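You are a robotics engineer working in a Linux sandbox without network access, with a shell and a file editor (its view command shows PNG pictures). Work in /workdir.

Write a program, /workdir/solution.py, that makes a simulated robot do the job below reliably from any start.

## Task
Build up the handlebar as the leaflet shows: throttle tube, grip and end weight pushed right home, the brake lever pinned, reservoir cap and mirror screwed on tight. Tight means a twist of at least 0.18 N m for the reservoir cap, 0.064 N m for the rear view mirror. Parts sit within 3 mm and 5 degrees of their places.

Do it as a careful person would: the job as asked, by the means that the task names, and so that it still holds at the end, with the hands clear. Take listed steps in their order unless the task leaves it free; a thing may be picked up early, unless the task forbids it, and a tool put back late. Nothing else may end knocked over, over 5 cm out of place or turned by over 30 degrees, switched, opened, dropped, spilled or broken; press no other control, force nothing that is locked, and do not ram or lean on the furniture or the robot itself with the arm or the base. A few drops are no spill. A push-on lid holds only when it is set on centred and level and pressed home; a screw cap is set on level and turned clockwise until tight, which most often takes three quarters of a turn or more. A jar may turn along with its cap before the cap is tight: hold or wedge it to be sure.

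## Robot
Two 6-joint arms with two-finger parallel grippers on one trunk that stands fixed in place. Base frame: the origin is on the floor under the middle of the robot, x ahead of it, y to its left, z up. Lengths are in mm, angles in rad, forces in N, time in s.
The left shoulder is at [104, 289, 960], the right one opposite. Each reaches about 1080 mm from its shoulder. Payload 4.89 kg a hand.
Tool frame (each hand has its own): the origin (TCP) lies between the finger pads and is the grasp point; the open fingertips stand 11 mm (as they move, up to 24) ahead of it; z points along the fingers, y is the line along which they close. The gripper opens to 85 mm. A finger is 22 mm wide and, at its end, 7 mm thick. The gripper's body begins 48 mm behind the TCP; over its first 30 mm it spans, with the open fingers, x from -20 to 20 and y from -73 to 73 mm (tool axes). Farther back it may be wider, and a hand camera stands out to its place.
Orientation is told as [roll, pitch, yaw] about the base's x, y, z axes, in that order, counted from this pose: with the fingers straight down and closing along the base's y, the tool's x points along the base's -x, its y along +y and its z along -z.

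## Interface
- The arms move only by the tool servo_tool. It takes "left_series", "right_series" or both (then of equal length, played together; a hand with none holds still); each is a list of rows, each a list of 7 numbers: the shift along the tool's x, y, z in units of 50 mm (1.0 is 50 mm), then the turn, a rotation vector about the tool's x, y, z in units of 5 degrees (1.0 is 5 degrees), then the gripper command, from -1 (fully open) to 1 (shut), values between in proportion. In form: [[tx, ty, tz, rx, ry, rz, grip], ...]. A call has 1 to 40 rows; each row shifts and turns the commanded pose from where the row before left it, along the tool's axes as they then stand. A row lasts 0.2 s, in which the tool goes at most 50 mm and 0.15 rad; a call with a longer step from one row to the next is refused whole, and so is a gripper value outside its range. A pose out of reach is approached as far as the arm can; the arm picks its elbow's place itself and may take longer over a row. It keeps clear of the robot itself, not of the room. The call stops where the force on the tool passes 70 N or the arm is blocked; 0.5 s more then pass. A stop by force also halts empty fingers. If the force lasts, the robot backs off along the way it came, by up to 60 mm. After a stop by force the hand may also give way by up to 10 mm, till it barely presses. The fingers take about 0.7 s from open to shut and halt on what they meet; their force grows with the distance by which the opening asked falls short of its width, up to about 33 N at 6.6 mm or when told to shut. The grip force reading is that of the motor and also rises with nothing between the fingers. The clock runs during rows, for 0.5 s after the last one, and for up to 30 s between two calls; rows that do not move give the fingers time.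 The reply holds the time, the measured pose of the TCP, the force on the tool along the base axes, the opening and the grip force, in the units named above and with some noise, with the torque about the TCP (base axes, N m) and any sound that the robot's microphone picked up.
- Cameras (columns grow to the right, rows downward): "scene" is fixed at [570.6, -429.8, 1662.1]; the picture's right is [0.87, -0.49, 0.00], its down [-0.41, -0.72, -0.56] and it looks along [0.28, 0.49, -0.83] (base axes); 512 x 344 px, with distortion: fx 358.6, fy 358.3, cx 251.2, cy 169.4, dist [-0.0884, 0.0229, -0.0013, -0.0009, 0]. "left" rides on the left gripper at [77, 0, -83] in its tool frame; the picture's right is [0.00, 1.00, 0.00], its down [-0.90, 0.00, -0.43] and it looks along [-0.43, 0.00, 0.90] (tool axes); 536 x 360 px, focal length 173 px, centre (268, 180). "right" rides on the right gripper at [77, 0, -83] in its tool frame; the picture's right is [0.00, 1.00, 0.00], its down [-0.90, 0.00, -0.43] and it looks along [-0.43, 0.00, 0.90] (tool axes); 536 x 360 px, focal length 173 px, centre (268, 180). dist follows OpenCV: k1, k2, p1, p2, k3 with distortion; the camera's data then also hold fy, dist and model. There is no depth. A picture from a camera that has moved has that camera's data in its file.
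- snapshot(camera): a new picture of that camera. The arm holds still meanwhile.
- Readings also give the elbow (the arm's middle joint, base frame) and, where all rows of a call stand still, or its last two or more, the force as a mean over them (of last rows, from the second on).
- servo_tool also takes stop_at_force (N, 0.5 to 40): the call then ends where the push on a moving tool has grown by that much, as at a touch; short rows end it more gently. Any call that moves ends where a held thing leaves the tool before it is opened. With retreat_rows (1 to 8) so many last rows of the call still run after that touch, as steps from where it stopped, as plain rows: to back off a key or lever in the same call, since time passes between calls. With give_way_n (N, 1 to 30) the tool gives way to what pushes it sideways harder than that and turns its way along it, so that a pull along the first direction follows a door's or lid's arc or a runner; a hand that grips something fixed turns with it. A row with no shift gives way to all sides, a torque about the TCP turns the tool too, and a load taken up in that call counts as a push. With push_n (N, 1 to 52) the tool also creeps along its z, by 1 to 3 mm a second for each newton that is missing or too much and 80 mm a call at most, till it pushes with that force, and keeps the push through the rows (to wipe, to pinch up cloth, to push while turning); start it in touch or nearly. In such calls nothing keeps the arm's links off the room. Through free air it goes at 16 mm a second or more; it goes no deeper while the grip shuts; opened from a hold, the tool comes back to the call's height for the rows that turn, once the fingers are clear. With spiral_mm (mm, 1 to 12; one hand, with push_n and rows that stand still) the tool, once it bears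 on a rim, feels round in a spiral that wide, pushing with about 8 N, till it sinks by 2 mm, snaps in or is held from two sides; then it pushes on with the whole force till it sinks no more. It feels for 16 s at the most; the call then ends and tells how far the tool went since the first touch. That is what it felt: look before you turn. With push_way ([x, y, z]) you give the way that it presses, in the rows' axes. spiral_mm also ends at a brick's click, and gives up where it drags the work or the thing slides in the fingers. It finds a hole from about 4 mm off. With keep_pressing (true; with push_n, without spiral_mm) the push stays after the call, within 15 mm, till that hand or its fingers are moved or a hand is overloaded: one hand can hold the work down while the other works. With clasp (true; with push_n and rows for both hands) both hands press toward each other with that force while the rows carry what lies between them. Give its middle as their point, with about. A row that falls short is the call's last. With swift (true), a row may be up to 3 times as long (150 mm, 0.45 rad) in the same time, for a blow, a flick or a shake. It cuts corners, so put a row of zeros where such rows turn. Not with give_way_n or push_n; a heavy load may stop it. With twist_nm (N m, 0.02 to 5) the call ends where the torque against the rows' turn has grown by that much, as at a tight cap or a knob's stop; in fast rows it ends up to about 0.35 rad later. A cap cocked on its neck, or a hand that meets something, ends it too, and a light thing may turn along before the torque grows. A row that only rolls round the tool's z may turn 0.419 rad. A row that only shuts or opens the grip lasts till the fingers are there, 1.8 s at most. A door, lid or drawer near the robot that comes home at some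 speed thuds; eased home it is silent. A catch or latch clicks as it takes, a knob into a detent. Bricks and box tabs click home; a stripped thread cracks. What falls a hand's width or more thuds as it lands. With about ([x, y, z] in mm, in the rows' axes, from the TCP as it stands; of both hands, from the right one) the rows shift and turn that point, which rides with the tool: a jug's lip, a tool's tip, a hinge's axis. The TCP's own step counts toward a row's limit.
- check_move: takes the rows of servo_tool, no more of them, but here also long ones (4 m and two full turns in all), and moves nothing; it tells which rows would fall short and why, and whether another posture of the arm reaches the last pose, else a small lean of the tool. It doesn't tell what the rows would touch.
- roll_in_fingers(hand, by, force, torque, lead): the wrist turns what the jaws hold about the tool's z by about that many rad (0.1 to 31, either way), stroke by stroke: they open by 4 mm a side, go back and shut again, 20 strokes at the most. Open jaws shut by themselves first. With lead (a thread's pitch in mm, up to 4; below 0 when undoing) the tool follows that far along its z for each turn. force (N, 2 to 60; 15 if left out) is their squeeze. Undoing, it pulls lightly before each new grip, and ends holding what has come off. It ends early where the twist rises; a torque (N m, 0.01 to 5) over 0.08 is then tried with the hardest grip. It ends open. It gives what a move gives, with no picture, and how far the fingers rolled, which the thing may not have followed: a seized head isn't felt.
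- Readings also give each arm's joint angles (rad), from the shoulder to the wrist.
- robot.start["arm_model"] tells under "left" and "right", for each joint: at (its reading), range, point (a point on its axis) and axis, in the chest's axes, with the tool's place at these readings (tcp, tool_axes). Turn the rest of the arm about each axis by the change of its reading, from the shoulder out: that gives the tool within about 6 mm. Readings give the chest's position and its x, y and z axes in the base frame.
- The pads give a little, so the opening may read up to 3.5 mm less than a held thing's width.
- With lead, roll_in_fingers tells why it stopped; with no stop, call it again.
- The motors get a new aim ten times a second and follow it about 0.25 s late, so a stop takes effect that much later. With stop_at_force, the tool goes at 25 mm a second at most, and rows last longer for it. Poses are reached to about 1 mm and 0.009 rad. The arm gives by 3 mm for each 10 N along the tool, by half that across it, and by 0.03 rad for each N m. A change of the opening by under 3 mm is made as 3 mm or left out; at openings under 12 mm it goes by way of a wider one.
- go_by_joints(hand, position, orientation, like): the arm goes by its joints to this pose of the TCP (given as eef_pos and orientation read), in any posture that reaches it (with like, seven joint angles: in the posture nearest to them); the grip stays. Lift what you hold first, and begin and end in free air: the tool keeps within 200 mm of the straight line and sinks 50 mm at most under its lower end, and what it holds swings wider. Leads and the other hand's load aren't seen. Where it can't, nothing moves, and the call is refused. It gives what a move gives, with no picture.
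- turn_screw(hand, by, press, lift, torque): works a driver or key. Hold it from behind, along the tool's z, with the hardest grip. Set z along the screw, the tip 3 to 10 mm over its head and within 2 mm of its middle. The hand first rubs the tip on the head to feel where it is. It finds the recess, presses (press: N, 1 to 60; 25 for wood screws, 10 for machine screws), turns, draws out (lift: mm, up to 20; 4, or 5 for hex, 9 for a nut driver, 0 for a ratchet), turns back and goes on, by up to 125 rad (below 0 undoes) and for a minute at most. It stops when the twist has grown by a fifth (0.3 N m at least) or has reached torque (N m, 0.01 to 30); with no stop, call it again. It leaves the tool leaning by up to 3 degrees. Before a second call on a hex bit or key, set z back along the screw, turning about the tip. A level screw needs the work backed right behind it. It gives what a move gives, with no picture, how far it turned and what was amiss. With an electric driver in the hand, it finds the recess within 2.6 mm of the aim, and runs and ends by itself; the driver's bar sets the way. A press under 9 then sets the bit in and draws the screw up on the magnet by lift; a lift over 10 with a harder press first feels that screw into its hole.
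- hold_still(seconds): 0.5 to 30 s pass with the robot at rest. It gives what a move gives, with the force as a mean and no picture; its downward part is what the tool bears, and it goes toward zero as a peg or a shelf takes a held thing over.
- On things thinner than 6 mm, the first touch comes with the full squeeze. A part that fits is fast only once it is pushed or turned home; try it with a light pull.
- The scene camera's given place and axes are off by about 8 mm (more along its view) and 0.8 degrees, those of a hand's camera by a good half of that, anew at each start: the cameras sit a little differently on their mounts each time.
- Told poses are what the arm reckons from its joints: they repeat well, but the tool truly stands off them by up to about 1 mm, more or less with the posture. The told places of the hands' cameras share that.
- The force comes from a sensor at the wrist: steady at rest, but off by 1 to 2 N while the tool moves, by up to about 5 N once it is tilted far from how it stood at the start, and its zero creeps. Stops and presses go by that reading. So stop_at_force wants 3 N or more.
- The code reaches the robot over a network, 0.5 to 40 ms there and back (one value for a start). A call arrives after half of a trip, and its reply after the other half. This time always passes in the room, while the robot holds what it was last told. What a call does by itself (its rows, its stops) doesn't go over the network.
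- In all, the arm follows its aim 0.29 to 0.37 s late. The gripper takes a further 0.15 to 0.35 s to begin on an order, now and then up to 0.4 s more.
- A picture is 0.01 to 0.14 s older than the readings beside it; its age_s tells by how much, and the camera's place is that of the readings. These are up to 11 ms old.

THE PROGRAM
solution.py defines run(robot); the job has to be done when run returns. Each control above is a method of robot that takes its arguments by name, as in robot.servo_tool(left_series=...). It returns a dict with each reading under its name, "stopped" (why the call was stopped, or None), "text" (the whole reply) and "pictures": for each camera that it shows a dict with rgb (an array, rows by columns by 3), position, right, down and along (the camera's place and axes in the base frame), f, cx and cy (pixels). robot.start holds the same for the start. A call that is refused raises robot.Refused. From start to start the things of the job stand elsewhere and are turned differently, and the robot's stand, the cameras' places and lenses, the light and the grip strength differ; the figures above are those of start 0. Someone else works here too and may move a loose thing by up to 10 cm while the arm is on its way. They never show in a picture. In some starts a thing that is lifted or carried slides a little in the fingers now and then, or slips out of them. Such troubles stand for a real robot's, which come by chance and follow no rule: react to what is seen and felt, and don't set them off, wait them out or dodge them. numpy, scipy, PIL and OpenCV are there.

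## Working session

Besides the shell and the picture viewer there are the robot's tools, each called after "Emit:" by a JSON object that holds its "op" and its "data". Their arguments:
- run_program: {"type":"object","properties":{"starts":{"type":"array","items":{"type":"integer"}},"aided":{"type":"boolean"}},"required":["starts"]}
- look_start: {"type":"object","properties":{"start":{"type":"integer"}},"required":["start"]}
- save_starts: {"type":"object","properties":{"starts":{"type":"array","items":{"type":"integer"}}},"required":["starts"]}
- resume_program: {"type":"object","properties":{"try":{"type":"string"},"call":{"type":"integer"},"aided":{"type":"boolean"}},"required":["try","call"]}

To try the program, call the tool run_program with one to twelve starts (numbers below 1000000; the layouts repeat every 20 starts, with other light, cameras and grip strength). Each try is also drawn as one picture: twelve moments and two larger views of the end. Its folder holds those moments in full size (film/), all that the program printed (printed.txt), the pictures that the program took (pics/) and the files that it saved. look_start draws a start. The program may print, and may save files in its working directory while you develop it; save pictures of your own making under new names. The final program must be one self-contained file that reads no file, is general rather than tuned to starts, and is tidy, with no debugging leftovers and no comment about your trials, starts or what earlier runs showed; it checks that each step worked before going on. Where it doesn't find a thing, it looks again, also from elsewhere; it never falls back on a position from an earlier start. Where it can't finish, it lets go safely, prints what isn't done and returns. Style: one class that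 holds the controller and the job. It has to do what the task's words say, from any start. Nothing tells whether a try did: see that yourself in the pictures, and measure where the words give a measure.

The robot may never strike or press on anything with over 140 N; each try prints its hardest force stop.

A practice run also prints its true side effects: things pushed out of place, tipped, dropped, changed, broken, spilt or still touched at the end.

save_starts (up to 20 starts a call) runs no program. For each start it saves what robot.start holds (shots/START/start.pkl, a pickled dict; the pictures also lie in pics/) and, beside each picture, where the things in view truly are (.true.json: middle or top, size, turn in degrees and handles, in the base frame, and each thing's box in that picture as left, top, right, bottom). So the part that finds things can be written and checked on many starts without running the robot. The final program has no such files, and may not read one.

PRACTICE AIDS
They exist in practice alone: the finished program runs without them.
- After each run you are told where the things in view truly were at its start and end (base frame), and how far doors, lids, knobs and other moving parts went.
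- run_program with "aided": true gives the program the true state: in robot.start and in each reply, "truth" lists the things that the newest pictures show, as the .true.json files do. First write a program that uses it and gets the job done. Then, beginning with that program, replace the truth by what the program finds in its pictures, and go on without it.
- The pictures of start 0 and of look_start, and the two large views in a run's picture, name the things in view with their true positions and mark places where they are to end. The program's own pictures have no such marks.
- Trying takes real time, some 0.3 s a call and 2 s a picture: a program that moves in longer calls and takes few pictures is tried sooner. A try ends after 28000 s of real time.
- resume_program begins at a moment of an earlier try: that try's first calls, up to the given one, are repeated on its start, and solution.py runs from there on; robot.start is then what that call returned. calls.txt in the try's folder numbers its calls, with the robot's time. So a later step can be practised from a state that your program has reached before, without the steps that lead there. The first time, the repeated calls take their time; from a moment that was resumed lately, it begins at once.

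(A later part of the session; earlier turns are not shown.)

```bash
cd /workdir && cat src/d_motion.py src/e_vision.py
```

```text
class Handlebar:
    """The controller and the job. A step that goes wrong raises RuntimeError and is tried anew."""

    def __init__(self, robot):
        self.robot = robot
        self.reply = dict(robot.start)
        self.lens = robot.start["pictures"]["left"]
        self.shoulders = {hand: carry(shift(robot.start["chest position"]), robot.start["arm_model"][hand]["point"][0])
                          for hand in HANDS}
        self.opening = {hand: 85 for hand in HANDS}
        self.mounts = {hand: SimpleNamespace(pose=CAMERA, middle=np.zeros(3), hand=hand) for hand in HANDS}
        self.wood = {}
        self.things = {}
        self.grasp = {hand: None for hand in HANDS}
        self.reserved = {hand: [] for hand in HANDS}
        self.done, self.tight = set(), set()
        self.origin = None
        self.uses = Counter()

    # ---- Readings and plain moves

    def tool(self, hand):
        pose = shift(self.reply[hand + "_eef_pos"])
        pose[:3, :3] = Rotation.from_euler("xyz", self.reply[hand + "_orientation"]).as_matrix()
        return pose @ DOWN

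    def width(self, hand):
        return self.reply[hand + "_grip_width"]

    def force(self, hand):
        return np.array(self.reply[hand + "_contact_force"])

    def load(self, hand):
        return next((thing for thing in self.things.values() if thing.hand == hand), None)

    def where(self, thing, view=None):
        """A thing's pose in the base frame, now or when a view was taken. A held thing keeps its pose in the hand."""
        if thing.hand is None:
            return self.home(thing.name) if getattr(thing, "name", None) in self.done else thing.pose
        return (view.tools[thing.hand] if view else self.tool(thing.hand)) @ thing.pose

    def follow(self, hand, poses, **options):
        """Sends the tool through these poses, one a row, and tells why it stopped short, if it did."""
        grip = float(np.clip(1 - 2 * self.opening[hand] / 85, -1, 1))
        steps = [inverse(old) @ new for old, new in zip([self.tool(hand), *poses], poses)]
        rows = [[*map(float, step[:3, 3] / 50), *map(float, turn_of(step) / 5), grip] for step in steps]
        for first in range(0, len(rows), 40):
            self.reply.update(self.robot.servo_tool(**{hand + "_series": rows[first:first + 40]}, **options))
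            if self.reply["stopped"]:
                break
        return self.reply["stopped"]

    def set_fingers(self, hand, opening):
        """Waits till the fingers are at an opening or press on something; if they stall nearly shut, they get a run-up."""
        for order in (opening, opening, opening or 12, opening, opening):
            self.opening[hand] = order
            self.follow(hand, [self.tool(hand)] * 2)
            there = opening > 0 and abs(self.width(hand) - opening) < 1.5
            if order == opening and (there or self.reply[hand + "_finger_force"] > 1):
                return

    def slide(self, hand, goal, step=10, **options):
        """Moves straight to a pose and tells whether something stopped the tool on the way."""
        poses = self.line(hand, self.tool(hand), goal, step)
        return bool(self.follow(hand, poses + poses[-1:], **options))

    # ---- Reach and clearance

    def posture(self, hand, tool):
        """For a tool pose: the reach to spare (below 0 if there is none), the wrist's roll and the arm's joints."""
        shoulder, offset, axis = self.shoulders[hand], -SIDE[hand] * ARM_OFFSET, tool[:3, 2]
        wrist = tool[:3, 3] - WRIST * axis
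        x, y, _ = wrist - shoulder
        heading = np.arctan2(y, x) - np.arcsin(offset / max(np.hypot(x, y), ARM_OFFSET))
        aside = np.array([-np.sin(heading), np.cos(heading), 0])
        bend = np.cross(axis, aside)
        knuckle = wrist - KNUCKLE * unit(bend)
        line = knuckle - offset * aside - shoulder
        span = np.linalg.norm(line)
        along = (span + (UPPER_ARM ** 2 - FOREARM ** 2) / span) / 2
        rise = np.sqrt(max(UPPER_ARM ** 2 - along ** 2, 0))
        elbow = shoulder + (along * line + rise * np.cross(line, aside)) / span
        roll = np.degrees(np.arctan2(bend @ tool[:3, 1], -bend @ tool[:3, 0]))
        spare = min(UPPER_ARM + FOREARM - 6 - span, span - 260, 4 * (170 - abs(roll)),
                    300 * (np.linalg.norm(bend) - 0.3), 300 * (0.15 - axis[2]))
        joints = [tool[:3, 3] - 185 * axis, wrist - 15 * axis, knuckle - 10 * unit(bend),
                  shoulder + line - 0.15 * offset * aside, elbow, elbow + offset * aside]
        return spare, roll, np.array(joints)

    def spare(self, hand, tools):
        return min(self.posture(hand, tool)[0] for tool in tools)

    def arm(self, hand, tool, opening):
        """An arm's solids in groups, each with the pose that it is given in."""
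        joints = self.posture(hand, tool)[2]
        links = [capsule(start, end, ARM_RADIUS - 8) for start, end in zip(joints, joints[1:])]
        return [(tool, hand_shape(round(opening))), (np.eye(4), links)]

    def obstacles(self, hand, ignore=()):
        other = OTHER[hand]
        groups = [(self.where(thing), SHAPES[name]) for name, thing in self.things.items()
                  if thing.hand != hand and name not in ignore]
        if other not in ignore:
            for tool in [self.tool(other), *self.reserved[other]]:
                groups += self.arm(other, tool, self.width(other))
        return groups

    def clearance(self, hand, tools, opening, obstacles, load=None):
        """The least gap, up to 40 mm, between obstacles and the arm, with a load if given, at these tool poses."""
        points = hand_points(round(opening))
        if load:
            points = np.vstack([points, carry(load.pose, cloud(load.name))])
        clouds = np.array([carry(tool, points) for tool in tools])
        hubs, reach = clouds.mean(1), np.linalg.norm(points - points.mean(0), axis=1).max()
        joints = np.array([self.posture(hand, tool)[2] for tool in tools])
        links = np.linspace(joints[:, :-1], joints[:, 1:], 7).reshape(-1, 3)
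        least = 40
        for pose, shape in obstacles:
            local = inverse(pose)
            local_hubs, local_links = carry(local, hubs), carry(local, links)
            for piece in shape:
                near = np.linalg.norm(local_links - piece.middle, axis=1) < piece.reach + ARM_RADIUS + least
                least = distance(piece, local_links[near]).min(initial=least + ARM_RADIUS) - ARM_RADIUS
                spots = clouds[distance(piece, local_hubs) < reach + least].reshape(-1, 3)
                near = np.sum((spots - carry(pose, piece.middle)) ** 2, 1) < (piece.reach + max(least, 0)) ** 2
                least = distance(piece, carry(local, spots[near])).min(initial=least)
        return least

    # ---- Moves through free air

    def line(self, hand, start, end, step):
        """Poses on the straight way between two, with the wrist rolling the way round that its range allows."""
        tilt = swing(start[:3, 2], end[:3, 2])
        roll = turn_of(inverse(twist(tilt) @ start) @ end)[2]
        roll += 360 * round((self.posture(hand, end)[1] - self.posture(hand, start)[1] - roll) / 360)
        way, origin = end[:3, 3] - start[:3, 3], start[:3, 3]
        count = int(max(np.linalg.norm(way) / step, np.hypot(np.linalg.norm(tilt), roll) / min(8, 1 + step / 3))) + 1
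        return [shift(way * part) @ twist(tilt * part, origin) @ start @ twist(Z * roll * part)
                for part in np.arange(1, count + 1) / count]

    def route(self, hand, goal):
        """The corners of a clear way to a pose: straight, or up, across and down."""
        start, obstacles, load = self.tool(hand), self.obstacles(hand), self.load(hand)
        least = min(self.clearance(hand, [pose], self.width(hand), obstacles, load) for pose in (start, goal)) - 1
        limit = min(0, self.spare(hand, [start]) - 1)

        def clear(corners, gap):
            poses = [pose for old, new in zip(corners, corners[1:]) for pose in self.line(hand, old, new, 25)]
            return self.spare(hand, poses) > limit and self.clearance(hand, poses, self.width(hand), obstacles, load) >= gap

        def over(pose, level):
            return [shift(x, y, level - pose[2, 3]) @ pose for x, y in SIDESTEPS if x >= 0 or pose[0, 3] + x > 550]

        for margin in sorted({min(gap, least) for gap in (15, 3)}, reverse=True):
            if clear([start, goal], margin):
                return [start, goal]
            for level in max(start[2, 3], goal[2, 3]) + np.array([0, 30, 70, 120, 180, 250]):
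                ups = islice((up for up in over(start, level) if clear([start, up], margin)), 3)
                downs = islice((down for down in over(goal, level) if clear([down, goal], margin)), 3)
                for up, down in product(ups, downs):
                    way = (down - up)[:3, 3]
                    for turned_at in ([], [shift(way) @ up], [shift(-way) @ down]):
                        if clear([up, *turned_at, down], 12):
                            return [start, up, *turned_at, down, goal]
        return None

    def go(self, hand, goal, way=None):
        way = way or self.route(hand, goal)
        if way is None:
            raise RuntimeError(f"the {hand} hand has no clear way")
        load = self.load(hand)
        step = PARTS[load.name].pace if load else 45
        poses = [pose for old, new in zip(way, way[1:]) for pose in self.line(hand, old, new, step)]
        stopped = self.follow(hand, poses + poses[-1:] * 2)
        if not stopped and 2 < np.linalg.norm((self.tool(hand) - goal)[:3, 3]) < 20:
            stopped = self.slide(hand, goal)
        if stopped or np.linalg.norm((self.tool(hand) - goal)[:3, 3]) > 5:
            raise RuntimeError(f"the {hand} hand did not get where it was sent ({stopped})")

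    def park(self, hand):
        rest = shift(500, SIDE[hand] * 480, 1100) @ DOWN
        if np.linalg.norm((self.tool(hand) - rest)[:3, 3]) > 10:
            self.go(hand, rest)

    # ---- Pictures

    def snap(self, hand):
        """A view: the hand camera's picture, with the arms as they stand."""
        rgb = self.robot.snapshot(camera=hand)["pictures"][hand]["rgb"].astype(np.float32)
        tools = {side: self.tool(side) for side in HANDS}
        arms = [(tools[hand], hand_shape(round(self.width(hand)))[:-3])]
        arms += self.arm(OTHER[hand], tools[OTHER[hand]], self.width(OTHER[hand]))
        return SimpleNamespace(rgb=rgb, camera=hand, tools=tools, arms=arms, pose=tools[hand], middle=np.zeros(3),
                               hand=None, maps=None)

    def eye(self, view):
        return view.pose @ self.mounts[view.camera].pose

    def project(self, view, points):
        """The pixels of points, their depths, and which of them lie in the picture."""
        local = carry(inverse(self.eye(view)), points)
        depth = np.maximum(local[..., 2], 1)
        centre = np.array([self.lens["cx"], self.lens["cy"]]) - 0.5
        pixels = local[..., :2] / depth[..., None] * self.lens["f"] + centre
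        return pixels, depth, (depth > 15) & (np.abs(pixels - centre) < centre - 4).all(-1)

    def scenery(self, view, ignore=()):
        return view.arms + [(self.where(thing, view), SHAPES[name]) for name, thing in self.things.items()
                            if name not in ignore]

    def colours(self, view):
        """A view's colour maps, for which the board in it tells the exposure and the colour cast."""
        if view.maps is None:
            spots = carry(self.things["board"].pose, np.mgrid[-150:151:12, -348:349:12, :1].reshape(3, -1).T)
            pixels, _, shown = self.project(view, spots)
            shown &= ~hidden(self.eye(view)[:3, 3], spots, self.scenery(view))
            if shown.sum() > 30:
                self.wood[view.camera] = np.median(sample(view.rgb, pixels[shown]), 0)
            view.maps = colour_maps(view.rgb, self.wood[view.camera])
        return view.maps

    # ---- Fitting shapes to pictures

    def outline(self, thing, view):
        """The visible points of a thing's outline, their outward normals and their colours."""
        pose, eye = self.where(thing, view), self.eye(view)[:3, 3]
        shape = SHAPES[thing.name]
        if thing.name == "jig":
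            shape = shape + [piece for name in sorted(self.done & SLID) for piece in mounted(name)]
        pieces = [piece for piece in shape if piece.colour]
        rims = [silhouette(piece, carry(inverse(pose), eye), 0.012) for piece in pieces]
        points = carry(pose, np.vstack([rim[0] for rim in rims]))
        normals = np.vstack([rim[1] for rim in rims]) @ pose[:3, :3].T
        colours = np.repeat([piece.colour for piece in pieces], [len(rim[0]) for rim in rims])
        _, depth, shown = self.project(view, points)
        beside = points + normals * depth[:, None] * 0.008
        scenery = self.scenery(view, [thing.name]) + [(pose, shape)]
        shown[shown] = ~hidden(eye, beside[shown], scenery, colours[shown])
        return points[shown], normals[shown], colours[shown]

    def edges(self, view, points, normals, colours, span):
        """Seeks the edges across outline points, up to span pixels off.

        Gives their offsets in pixels, how plain they are from 0 to 1, and the pixels that a millimetre makes.
        """
        pixels, depth, _ = self.project(view, points)
        across = (normals @ self.eye(view)[:3, :3])[:, :2]
        scale = self.lens["f"] / depth / np.linalg.norm(across, axis=1)
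        across /= np.linalg.norm(across, axis=1)[:, None]
        offsets = np.arange(-span - 3, span + 3.1, 0.5)
        lines = pixels[:, None] + across[:, None] * offsets[:, None]
        beside = across[:, None, ::-1] * (0.8, -0.8)
        profile = np.mean([sample(view.rgb, lines + beside * side) for side in (-1, 0, 1)], 0)
        match = np.zeros(lines.shape[:2])
        for colour in set(colours):
            match[colours == colour] = sample(self.colours(view)[colour], lines[colours == colour])
        match = gaussian_filter1d(match, 1.5, 1)
        steep = np.linalg.norm(gaussian_filter1d(np.log(profile + 20), 1.5, 1, order=1), axis=2)
        peak = (steep[:, 6:-6] >= steep[:, 5:-7]) & (steep[:, 6:-6] >= steep[:, 7:-5])
        plain = peak * np.minimum(steep[:, 6:-6] / 0.05, 1) * (0.1 + 0.9 * match[:, 2:-10]) * (1 - 0.7 * match[:, 10:-2])
        best = (plain * steep[:, 6:-6] ** 0.25 * np.exp(-0.5 * (offsets[6:-6] / span) ** 2)).argmax(1)
        rows = np.arange(len(points))
        window = profile[rows[:, None], best[:, None] + np.arange(2, 11)]
        rise = np.maximum(np.diff(np.einsum("nsc,nc->ns", window, window[:, -1] - window[:, 0])), 0) ** 2
        fine = rise @ np.arange(-1.75, 2, 0.5) / (rise.sum(1) + 1e-9)
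        return offsets[best + 6] + fine, plain[rows, best], scale

    def fit(self, views, loose, spans=(6, 4, 2, 2)):
        """Moves things, camera mounts and views till the outlines lie on the pictures' edges.

        loose lists them, each with how far it is likely to be off: three shifts and three turns, along the axes
        of its hand if it rides on one. Each thing gets a score for each view, from 0 to 1, and the count of its
        outline's points in that view.
        """
        slot = {id(item): slice(6 * index, 6 * index + 6) for index, (item, _) in enumerate(loose)}
        stiffness = 1 / np.concatenate([slack for _, slack in loose]) ** 2
        moved = np.zeros(len(stiffness))
        things = [item for item, _ in loose if hasattr(item, "name")]
        for span in spans:
            slopes, offsets, weights = [np.zeros((0, len(moved)))], [[]], [[]]
            for thing in things:
                thing.scores, thing.counts = np.zeros((2, len(views)))
            for (index, view), thing in product(enumerate(views), things):
                points, normals, colours = self.outline(thing, view)
                if not len(points):
                    continue
                offset, plain, scale = self.edges(view, points, normals, colours, span)
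                thing.scores[index], thing.counts[index] = np.mean(plain * np.exp(-offset ** 2 / 2)), len(points)
                slope = np.zeros((len(points), len(moved)))
                for item, sign in ((thing, 1), (self.mounts[view.camera], -1), (view, -1)):
                    if id(item) in slot:
                        axes = view.tools[item.hand][:3, :3] if item.hand else np.eye(3)
                        levers = np.cross(points - carry(self.where(item, view), item.middle), normals)
                        slope[:, slot[id(item)]] = np.hstack([normals @ axes, np.radians(levers @ axes)]) * sign
                slopes.append(slope * scale[:, None])
                offsets.append(offset)
                weights.append(plain)
            slopes, offsets, weights = np.vstack(slopes), np.concatenate(offsets), np.concatenate(weights)
            step = np.zeros(len(moved))
            for tolerance in np.geomspace(span, span / 4, 5):
                weighted = slopes.T * weights / (1 + ((offsets - slopes @ step) / tolerance) ** 2)
                step = np.linalg.solve(weighted @ slopes + np.diag(stiffness), weighted @ offsets - stiffness * moved)
            moved += step
            for item, _ in loose:
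                change = step[slot[id(item)]]
                item.pose = shift(change[:3]) @ twist(change[3:], carry(item.pose, item.middle)) @ item.pose

    @staticmethod
    def score(thing):
        return (thing.scores @ thing.counts) / (thing.counts.sum() + 10)

    def viewpoint(self, hand, points, toward, gap=170, side=None):
        """Takes a view of points from gap mm off, as near to the direction toward as reach, room and sight allow."""
        target, obstacles = points.mean(0), self.obstacles(hand)
        blinds = [(pose, shape) for pose, shape in obstacles if gap_to(pose, shape, target) > 0]
        side = self.tool(hand)[:3, 0] if side is None else side
        ways = [unit(toward), Z, *(way for lean in np.radians((20, 35, 50, 65, 75))
                                   for way in ring(Z * np.cos(lean), Z, np.sin(lean), 12))]
        rolls = {roll: twist(Z * roll) @ twist(Y * 8) @ shift(-CAMERA[:3, 3]) for roll in range(-180, 180, 30)}
        choices = []
        for way in ways:
            cost = angle(way, toward) + 150 * hidden(target + way * gap, points, blinds).mean()
            for far in (1, 1.4, 1.9):
                eye = frame(target + way * gap * far, -way, side + 1e-3)
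                choices += [(cost + 60 * far + abs(roll) / 4, eye @ tool) for roll, tool in rolls.items()]
        tools = (tool for _, tool in sorted(choices, key=lambda choice: choice[0]) if tool[2, 2] < -0.15
                 and self.spare(hand, [tool]) > 10 and self.clearance(hand, [tool], self.width(hand), obstacles) >= 25)
        for tool in islice(tools, 6):
            way = self.route(hand, tool)
            if way:
                self.go(hand, tool, way)
                return self.snap(hand)
        raise RuntimeError(f"the {hand} hand finds no place to look from")

    # ---- Finding things

    def sight_map(self, view, scenery, colour=None):
        """For every second pixel of a view, how far it sees."""
        rows, columns = np.mgrid[:view.rgb.shape[0]:2, :view.rgb.shape[1]:2] + 0.5
        ways = np.stack([columns - self.lens["cx"], rows - self.lens["cy"], np.full(rows.shape, self.lens["f"])], -1)
        eye = self.eye(view)
        ways = (ways / np.linalg.norm(ways, axis=-1, keepdims=True)).reshape(-1, 3) @ eye[:3, :3].T
        return cv2.erode(sight(eye[:3, 3], ways, scenery, colour).reshape(rows.shape).astype(np.float32), None)

    def gather(self, points, layers):
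        """The sum of what some views' maps show at points, and the number of the views that see them."""
        total, count = np.zeros((2, *points.shape[:-1]))
        for view, image, sights in layers:
            pixels, _, shown = self.project(view, points)
            shown &= sample(sights, pixels / 2) > np.linalg.norm(points - self.eye(view)[:3, 3], axis=-1) - 10
            total += shown * sample(image, pixels)
            count += shown
        return total, count

    def find_board(self, views):
        """The pose where an oblong of the board's size stands out most in red against what lies round it."""
        layers = [(view, np.log((view.rgb[..., 0] + 20) / (view.rgb[..., 1] + 20)), self.sight_map(view, view.arms))
                  for view in views]
        grid = np.mgrid[-700:701:10, -900:901:10, :1].transpose(1, 2, 3, 0)[:, :, 0]
        found = []
        for height, yaw in product(range(660, 870, 15), range(-45, 46, 5)):
            plane = shift(750, 0, height) @ twist(Z * yaw)
            inner, outer = (cv2.boxFilter(np.dstack(self.gather(carry(plane, grid), layers)), -1, size, normalize=False)
                            for size in ((71, 33), (79, 41)))
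            rim = outer - inner
            level = outer[..., 0] / (outer[..., 1] + 1)
            contrast = (inner[..., 0] - level * inner[..., 1]) / np.sqrt(inner[..., 1] + rim[..., 1] + 500)
            found.append((contrast.max(), plane @ shift(grid.reshape(-1, 3)[contrast.argmax()])))
        return max(found, key=lambda entry_: entry_[0])[1]

    def find_leaflet(self, views):
        """Guesses at the leaflet behind the board: where its face would be white just inside its border, and not outside."""
        layers = [(view, self.colours(view)["white"], self.sight_map(view, self.scenery(view, ["bench"]))) for view in views]
        rise, along = np.mgrid[-25:295:10, -700:701:10]
        face = np.dstack([96 * (rise / 265 - 1), along, rise])
        found = []
        for x, yaw in product(range(260, 480, 10), range(-27, 28, 3)):
            pose = self.things["board"].pose @ shift(x, 0, BENCH) @ twist(Z * yaw)
            total, count = self.gather(carry(pose, face), layers)
            outer, whole, inner = (np.convolve((total - 0.35 * count)[cut:len(rise) - cut].sum(0), np.ones(49 - 2 * cut), "same")
                                   for cut in (0, 3, 6))
            contrast = 2 * whole - outer - inner
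            found.append((contrast.max(), pose @ shift(Y * along[0, contrast.argmax()])))
        found.sort(key=lambda entry_: -entry_[0])
        return [placed("leaflet", pose, (20, 20, 1, 0.3, 0.3, 5)) for _, pose in found[:4]]

    def likeness(self, name, views, centre, extent, top, spacing):
        """A grid round centre in the board's frame, and a function that tells how much points in it look like a colour.

        What is seen against the leaflet's drawings or against the floor tells nothing.
        """
        board = self.things["board"].pose
        x, y, _ = carry(inverse(board), centre)
        low, high = np.array([max(x - extent[0], BENCH_EDGE), y - extent[1], BENCH + 1]), (x + extent[0], y + extent[1], top)
        grid = np.stack(np.meshgrid(*map(np.arange, low, high, [spacing] * 3), indexing="ij"), -1)
        volumes = {}
        for colour in landmarks(name)[1]:
            leaflet = [(self.things["leaflet"].pose, [piece._replace(colour=colour) for piece in SHAPES["leaflet"]])]
            sights = [self.sight_map(view, self.scenery(view, [name]) + leaflet, colour) for view in views]
            layers = [(view, self.colours(view)[colour], far * (far < 3000)) for view, far in zip(views, sights)]
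            total, seen = self.gather(carry(board, grid), layers)
            volumes[colour] = (total + 0.1) / (seen + 0.5)

        def evidence(points, colour):
            cells = np.moveaxis(((points - low) / spacing + 0.5).astype(int), -1, 0)
            return volumes[colour].flat[np.ravel_multi_index(cells, grid.shape[:3], mode="clip")]

        return grid, evidence

    def search(self, name, views, centre, extent, spacing, vain=()):
        """Guesses at how a thing rests within extent of centre, by the colours in some views, away from vain spots."""
        board, (anchor, marks) = self.things["board"].pose, landmarks(name)
        rests = [shift(Z * (level - lowest(name, turn))) @ turn for turn, level, _, _ in RESTS[name]]
        top = max(carry(rest, cloud(name))[:, 2].max() for rest in rests) + 10
        grid, evidence = self.likeness(name, views, centre, extent, top, spacing)
        guesses = []
        for rest, (_, _, yaws, slack) in zip(rests, RESTS[name]):
            spots = grid[:, :, 0].reshape(-1, 3) * (1, 1, 0) + Z * carry(rest, anchor)[2]
            for spot in vain:
                spots = spots[np.linalg.norm((carry(board, spots) - spot)[:, :2], axis=1) > 30]
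            spots = spots[np.argsort(-evidence(spots, SHAPES[name][0].colour))[:800]]
            poses = [twist(Z * yaw) @ shift(-carry(rest, anchor)) @ rest for yaw in np.arange(yaws) * 360 / yaws]
            chances = np.array([sum(evidence(spots[:, None] + carry(pose, rows[:, :3]), colour) @ rows[:, 3]
                                    for colour, rows in marks.items()) for pose in poses])
            for _ in range(3):
                yaw, spot = np.unravel_index(chances.argmax(), chances.shape)
                guesses.append((chances.max(), placed(name, board @ shift(spots[spot]) @ poses[yaw], slack)))
                alike = np.cos((np.arange(yaws) - yaw) * 2 * np.pi / yaws) > 0.7
                chances[np.ix_(alike, np.linalg.norm(spots - spots[spot], axis=1) < 20)] = 0
        best = max(chance for chance, _ in guesses)
        return [thing for chance, thing in guesses if chance > max(0.6 * best, 0.1)]

    def tumble(self, name, views, centre, extent, spacing):
        """Guesses at a thing that lies anyhow within extent of centre: random poses that climb to a better likeness."""
        marks, middle, random = landmarks(name)[1], cloud(name).mean(0), np.random.default_rng(0)
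        grid, evidence = self.likeness(name, views, centre, extent, 135, spacing)

        def chances(axes, spots):
            return sum(evidence(spots[..., None, :] + (rows[:, :3] - middle) @ axes.swapaxes(-1, -2), colour) @ rows[:, 3]
                       for colour, rows in marks.items())

        colour, spots = SHAPES[name][0].colour, grid.reshape(-1, 3)
        spots = random.choice(spots[np.argsort(-evidence(spots, colour))[:len(cloud(name)) * 8]], 30000)
        inside = random.choice(marks[colour][marks[colour][:, 3] > 0, :3], len(spots)) - middle
        axes = Rotation.from_quat(random.normal(size=(len(spots), 4))).as_matrix()
        spots -= np.einsum("nij,nj->ni", axes, inside)
        best = np.argsort(-chances(axes, spots))[:60]
        for size in np.geomspace(14, 1.5, 24):
            steps = random.normal(0, size, (60, 40, 6)) * (np.arange(40) > 0)[:, None]
            turned_by = Rotation.from_rotvec(steps[..., :3].reshape(-1, 3), degrees=True).as_matrix().reshape(60, 40, 3, 3)
            axes, spots = turned_by @ axes[best][:, None], spots[best][:, None] + steps[..., 3:] / 2
            found = chances(axes, spots)
            best = np.arange(60), found.argmax(1)
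        poses = [frame(spot, turn[:, 2], turn[:, 0]) @ shift(-middle) for turn, spot in zip(axes[best], spots[best])]
        poses = [poses[index] for index in np.argsort(-found[best]) if name != "cap" or poses[index][2, 2] > -0.2]
        return [placed(name, self.things["board"].pose @ pose) for pose in poses[:20]]

    def borne(self, thing):
        """Whether a thing would lie on something, neither hanging in the air nor sunk into the board or the bench."""
        points = carry(thing.pose, cloud(thing.name))
        gaps = {name: gap_to(self.where(other), SHAPES[name], points) for name, other in self.things.items()
                if name != thing.name}
        return min(gaps.values()) < 2.5 and min(gaps["board"], gaps["bench"]) > -2.5

    def settle(self, guesses, views, span, least=FOUND):
        """Takes the guess at a thing's pose that best fits some views, and tells whether any is good enough.

        A guess is favoured where something bears the thing, and more where that settles its tilt.
        """
        def merit(thing):
            return self.score(thing) + 0.06 * (thing.slack[3] <= 1) + 0.12 * (thing.hand is None and self.borne(thing))

        for spans, keep in (((span, 3), 4), ((2, 2), 1)):
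            for thing in guesses:
                self.fit(views, [(thing, thing.slack)], spans)
            guesses = sorted(guesses, key=merit, reverse=True)[:keep]
        if guesses and self.score(guesses[0]) >= least:
            self.things[guesses[0].name] = guesses[0]
            return True
        return False
```

```bash
cd /workdir && cat src/f_plan.py
```

```text
    # ---- Choosing hands and grasps

    def stations(self, name, hand, grasp, pose, away, tilt=None):
        """Ways to stand at a part, the cheapest first: the tool at the part, backed off, and with the part moved away.

        tilt is the lean from the vertical that the tool must have, if it must have one.
        """
        found = []
        for turn in turns(name, pose):
            tool = turn @ grasp.pose
            off = abs(angle(tool[:3, 2], -Z) - (tilt or 0))
            if off < (75 if tilt is None else 5):
                tools = [tool, tool @ shift(Z * -STANDOFF), shift(away) @ tool]
                if self.spare(hand, tools[::2]) > 0:
                    cost = 0.6 * off + abs(self.posture(hand, tool)[1]) / 12 + 2 * max(25 - self.spare(hand, tools), 0)
                    found.append((cost, tools))
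        return sorted(found, key=lambda station: station[0])

    def roomiest(self, name, hand, grasp, stations, least=0.6):
        """Of some stations, the cheapest that leaves the arm the least gap, where little room counts as a cost."""
        best = (np.inf, None)
        ground = [(self.things[floor].pose, SHAPES[floor]) for floor in ("board", "bench")]
        others = self.obstacles(hand, (name, "board", "bench", OTHER[hand]))
        for cost, (tool, backed, away) in stations:
            if cost >= best[0]:
                break
            legs = [([tool, *self.line(hand, tool, backed, 12)], grasp.opening),
                    ([tool, *self.line(hand, tool, away, 25)], grasp.width)]
            below = min(self.clearance(hand, poses[:1], opening, ground) for poses, opening in legs)
            if below > least - 1.2:
                gap = min(self.clearance(hand, poses, opening, others) for poses, opening in legs)
                cost += 8 * max(5 - gap, 0) + 2 * max(3 - below, 0) + 100 * max(least - below, 0)
                if gap > least and cost < best[0]:
                    best = (cost, tool)
        return best

    def plan(self, name, stops, options=None, hands=HANDS):
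        """The hand and the grasp that best serve a part at each of some stops, and the tool's pose at the first.

        A grasp that has been tried again and again counts for less.
        """
        choices, best = [], (np.inf, None)
        for hand, grasp in product(hands, options or PARTS[name].grasps):
            stations = [self.stations(name, hand, grasp, *stop) for stop in stops]
            if all(stations):
                cost = grasp.cost + 25 * max(self.uses[hand, id(grasp)] - 1, 0)
                choices.append((cost + sum(found[0][0] for found in stations), cost, hand, grasp, stations))
        for least, cost, hand, grasp, stations in sorted(choices, key=lambda choice: choice[0]):
            if least >= best[0]:
                break
            tools = []
            for found in stations:
                more, tool = self.roomiest(name, hand, grasp, found) if cost < best[0] else (np.inf, None)
                cost += more
                tools.append(tool)
            if cost < best[0]:
                best = (cost, SimpleNamespace(hand=hand, grasp=grasp, tool=tools[0], cost=cost))
        return best[1]

    def plans(self, name, stop, options, hand):
        """A hand's plans for a part at a stop, one for each grasp that serves, the best first."""
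        found = [self.plan(name, [stop], [grasp], [hand]) for grasp in options]
        return sorted(filter(None, found), key=lambda plan: plan.cost)

    def meeting(self, name, giver, held, grasp):
        """Tool poses for a hand that holds a part and for the other, at which that one can take it over in the air."""
        taker, board = OTHER[giver], self.things["board"].pose
        obstacles = self.obstacles(giver, (name, taker))
        for roll in range(0, 360, 30 if name in ROUND else 360):
            taking = twist(Z * roll) @ grasp.pose
            points = np.vstack([carry(taking @ shift(Z * -gap), hand_points(round(grasp.opening))) for gap in (0, 15)])
            if min(gap_to(held.pose, hand_shape(round(width)), points) for width in (held.width, held.opening)) < 3:
                continue
            line = frame((held.pose + taking)[:3, 3] / 2, carry(taking, Z * -WRIST) - carry(held.pose, Z * -WRIST), (1, 2, 3))
            for height, yaw, spin in product((170, 230, 300), (0, 25, -25, 50, -50), range(0, 360, 20)):
                middle = (board[0, 3] - 90, 0, board[2, 3] + height)
                pose = frame(middle, carry(twist(Z * yaw), SIDE[taker] * Y), Z) @ twist(Z * spin) @ inverse(line)
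                give, take = pose @ held.pose, pose @ taking
                takes = [take, take @ shift(Z * -STANDOFF)]
                if min(self.spare(giver, [give, give @ shift(Z * -STANDOFF)]), self.spare(taker, takes)) > 12 \
                        and self.clearance(giver, [give], held.width, obstacles) > 25 \
                        and self.clearance(taker, takes, grasp.opening, obstacles + self.arm(giver, give, 0)[1:]) > 25:
                    return give, take
        return None

    def home(self, name):
        return self.things["jig"].pose @ PARTS[name].home

    def home_stop(self, name):
        part, jig = PARTS[name], self.things["jig"].pose
        away = jig[:3, :3] @ part.ready - self.home(name)[:3, 2] * part.short
        return self.home(name) @ shift(Z * part.short), away

    def resting_places(self, name):
        """Free places on the board from which a part can be taken to the jig, its holder first."""
        board, holder = self.things["board"].pose, PARTS[name].holder
        spots = sorted((board @ shift(-115, y, 0) for y in range(-160, 260, 30)), key=lambda spot: abs(spot[1, 3]))
        rests = {"pin": [LYING, twist(Z * 180) @ LYING], "mirror": [], "tube": [], "grip": [], "weight": []}.get(name, [UPRIGHT])
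        places = [(spot @ shift(Z * -lowest(name, rest)) @ rest, 25, "") for spot in spots for rest in rests]
        for pose, room, own in [(board @ holder, 0, "holders")] + places if holder is not None else places:
            points, others = carry(pose, cloud(name)), self.obstacles("left", (name, own, "board", "bench", "right"))
            free = all(gap_to(at, shape, points) > room for at, shape in others)
            if free and self.plan(name, [(pose, LIFT), self.home_stop(name)]):
                yield pose
```

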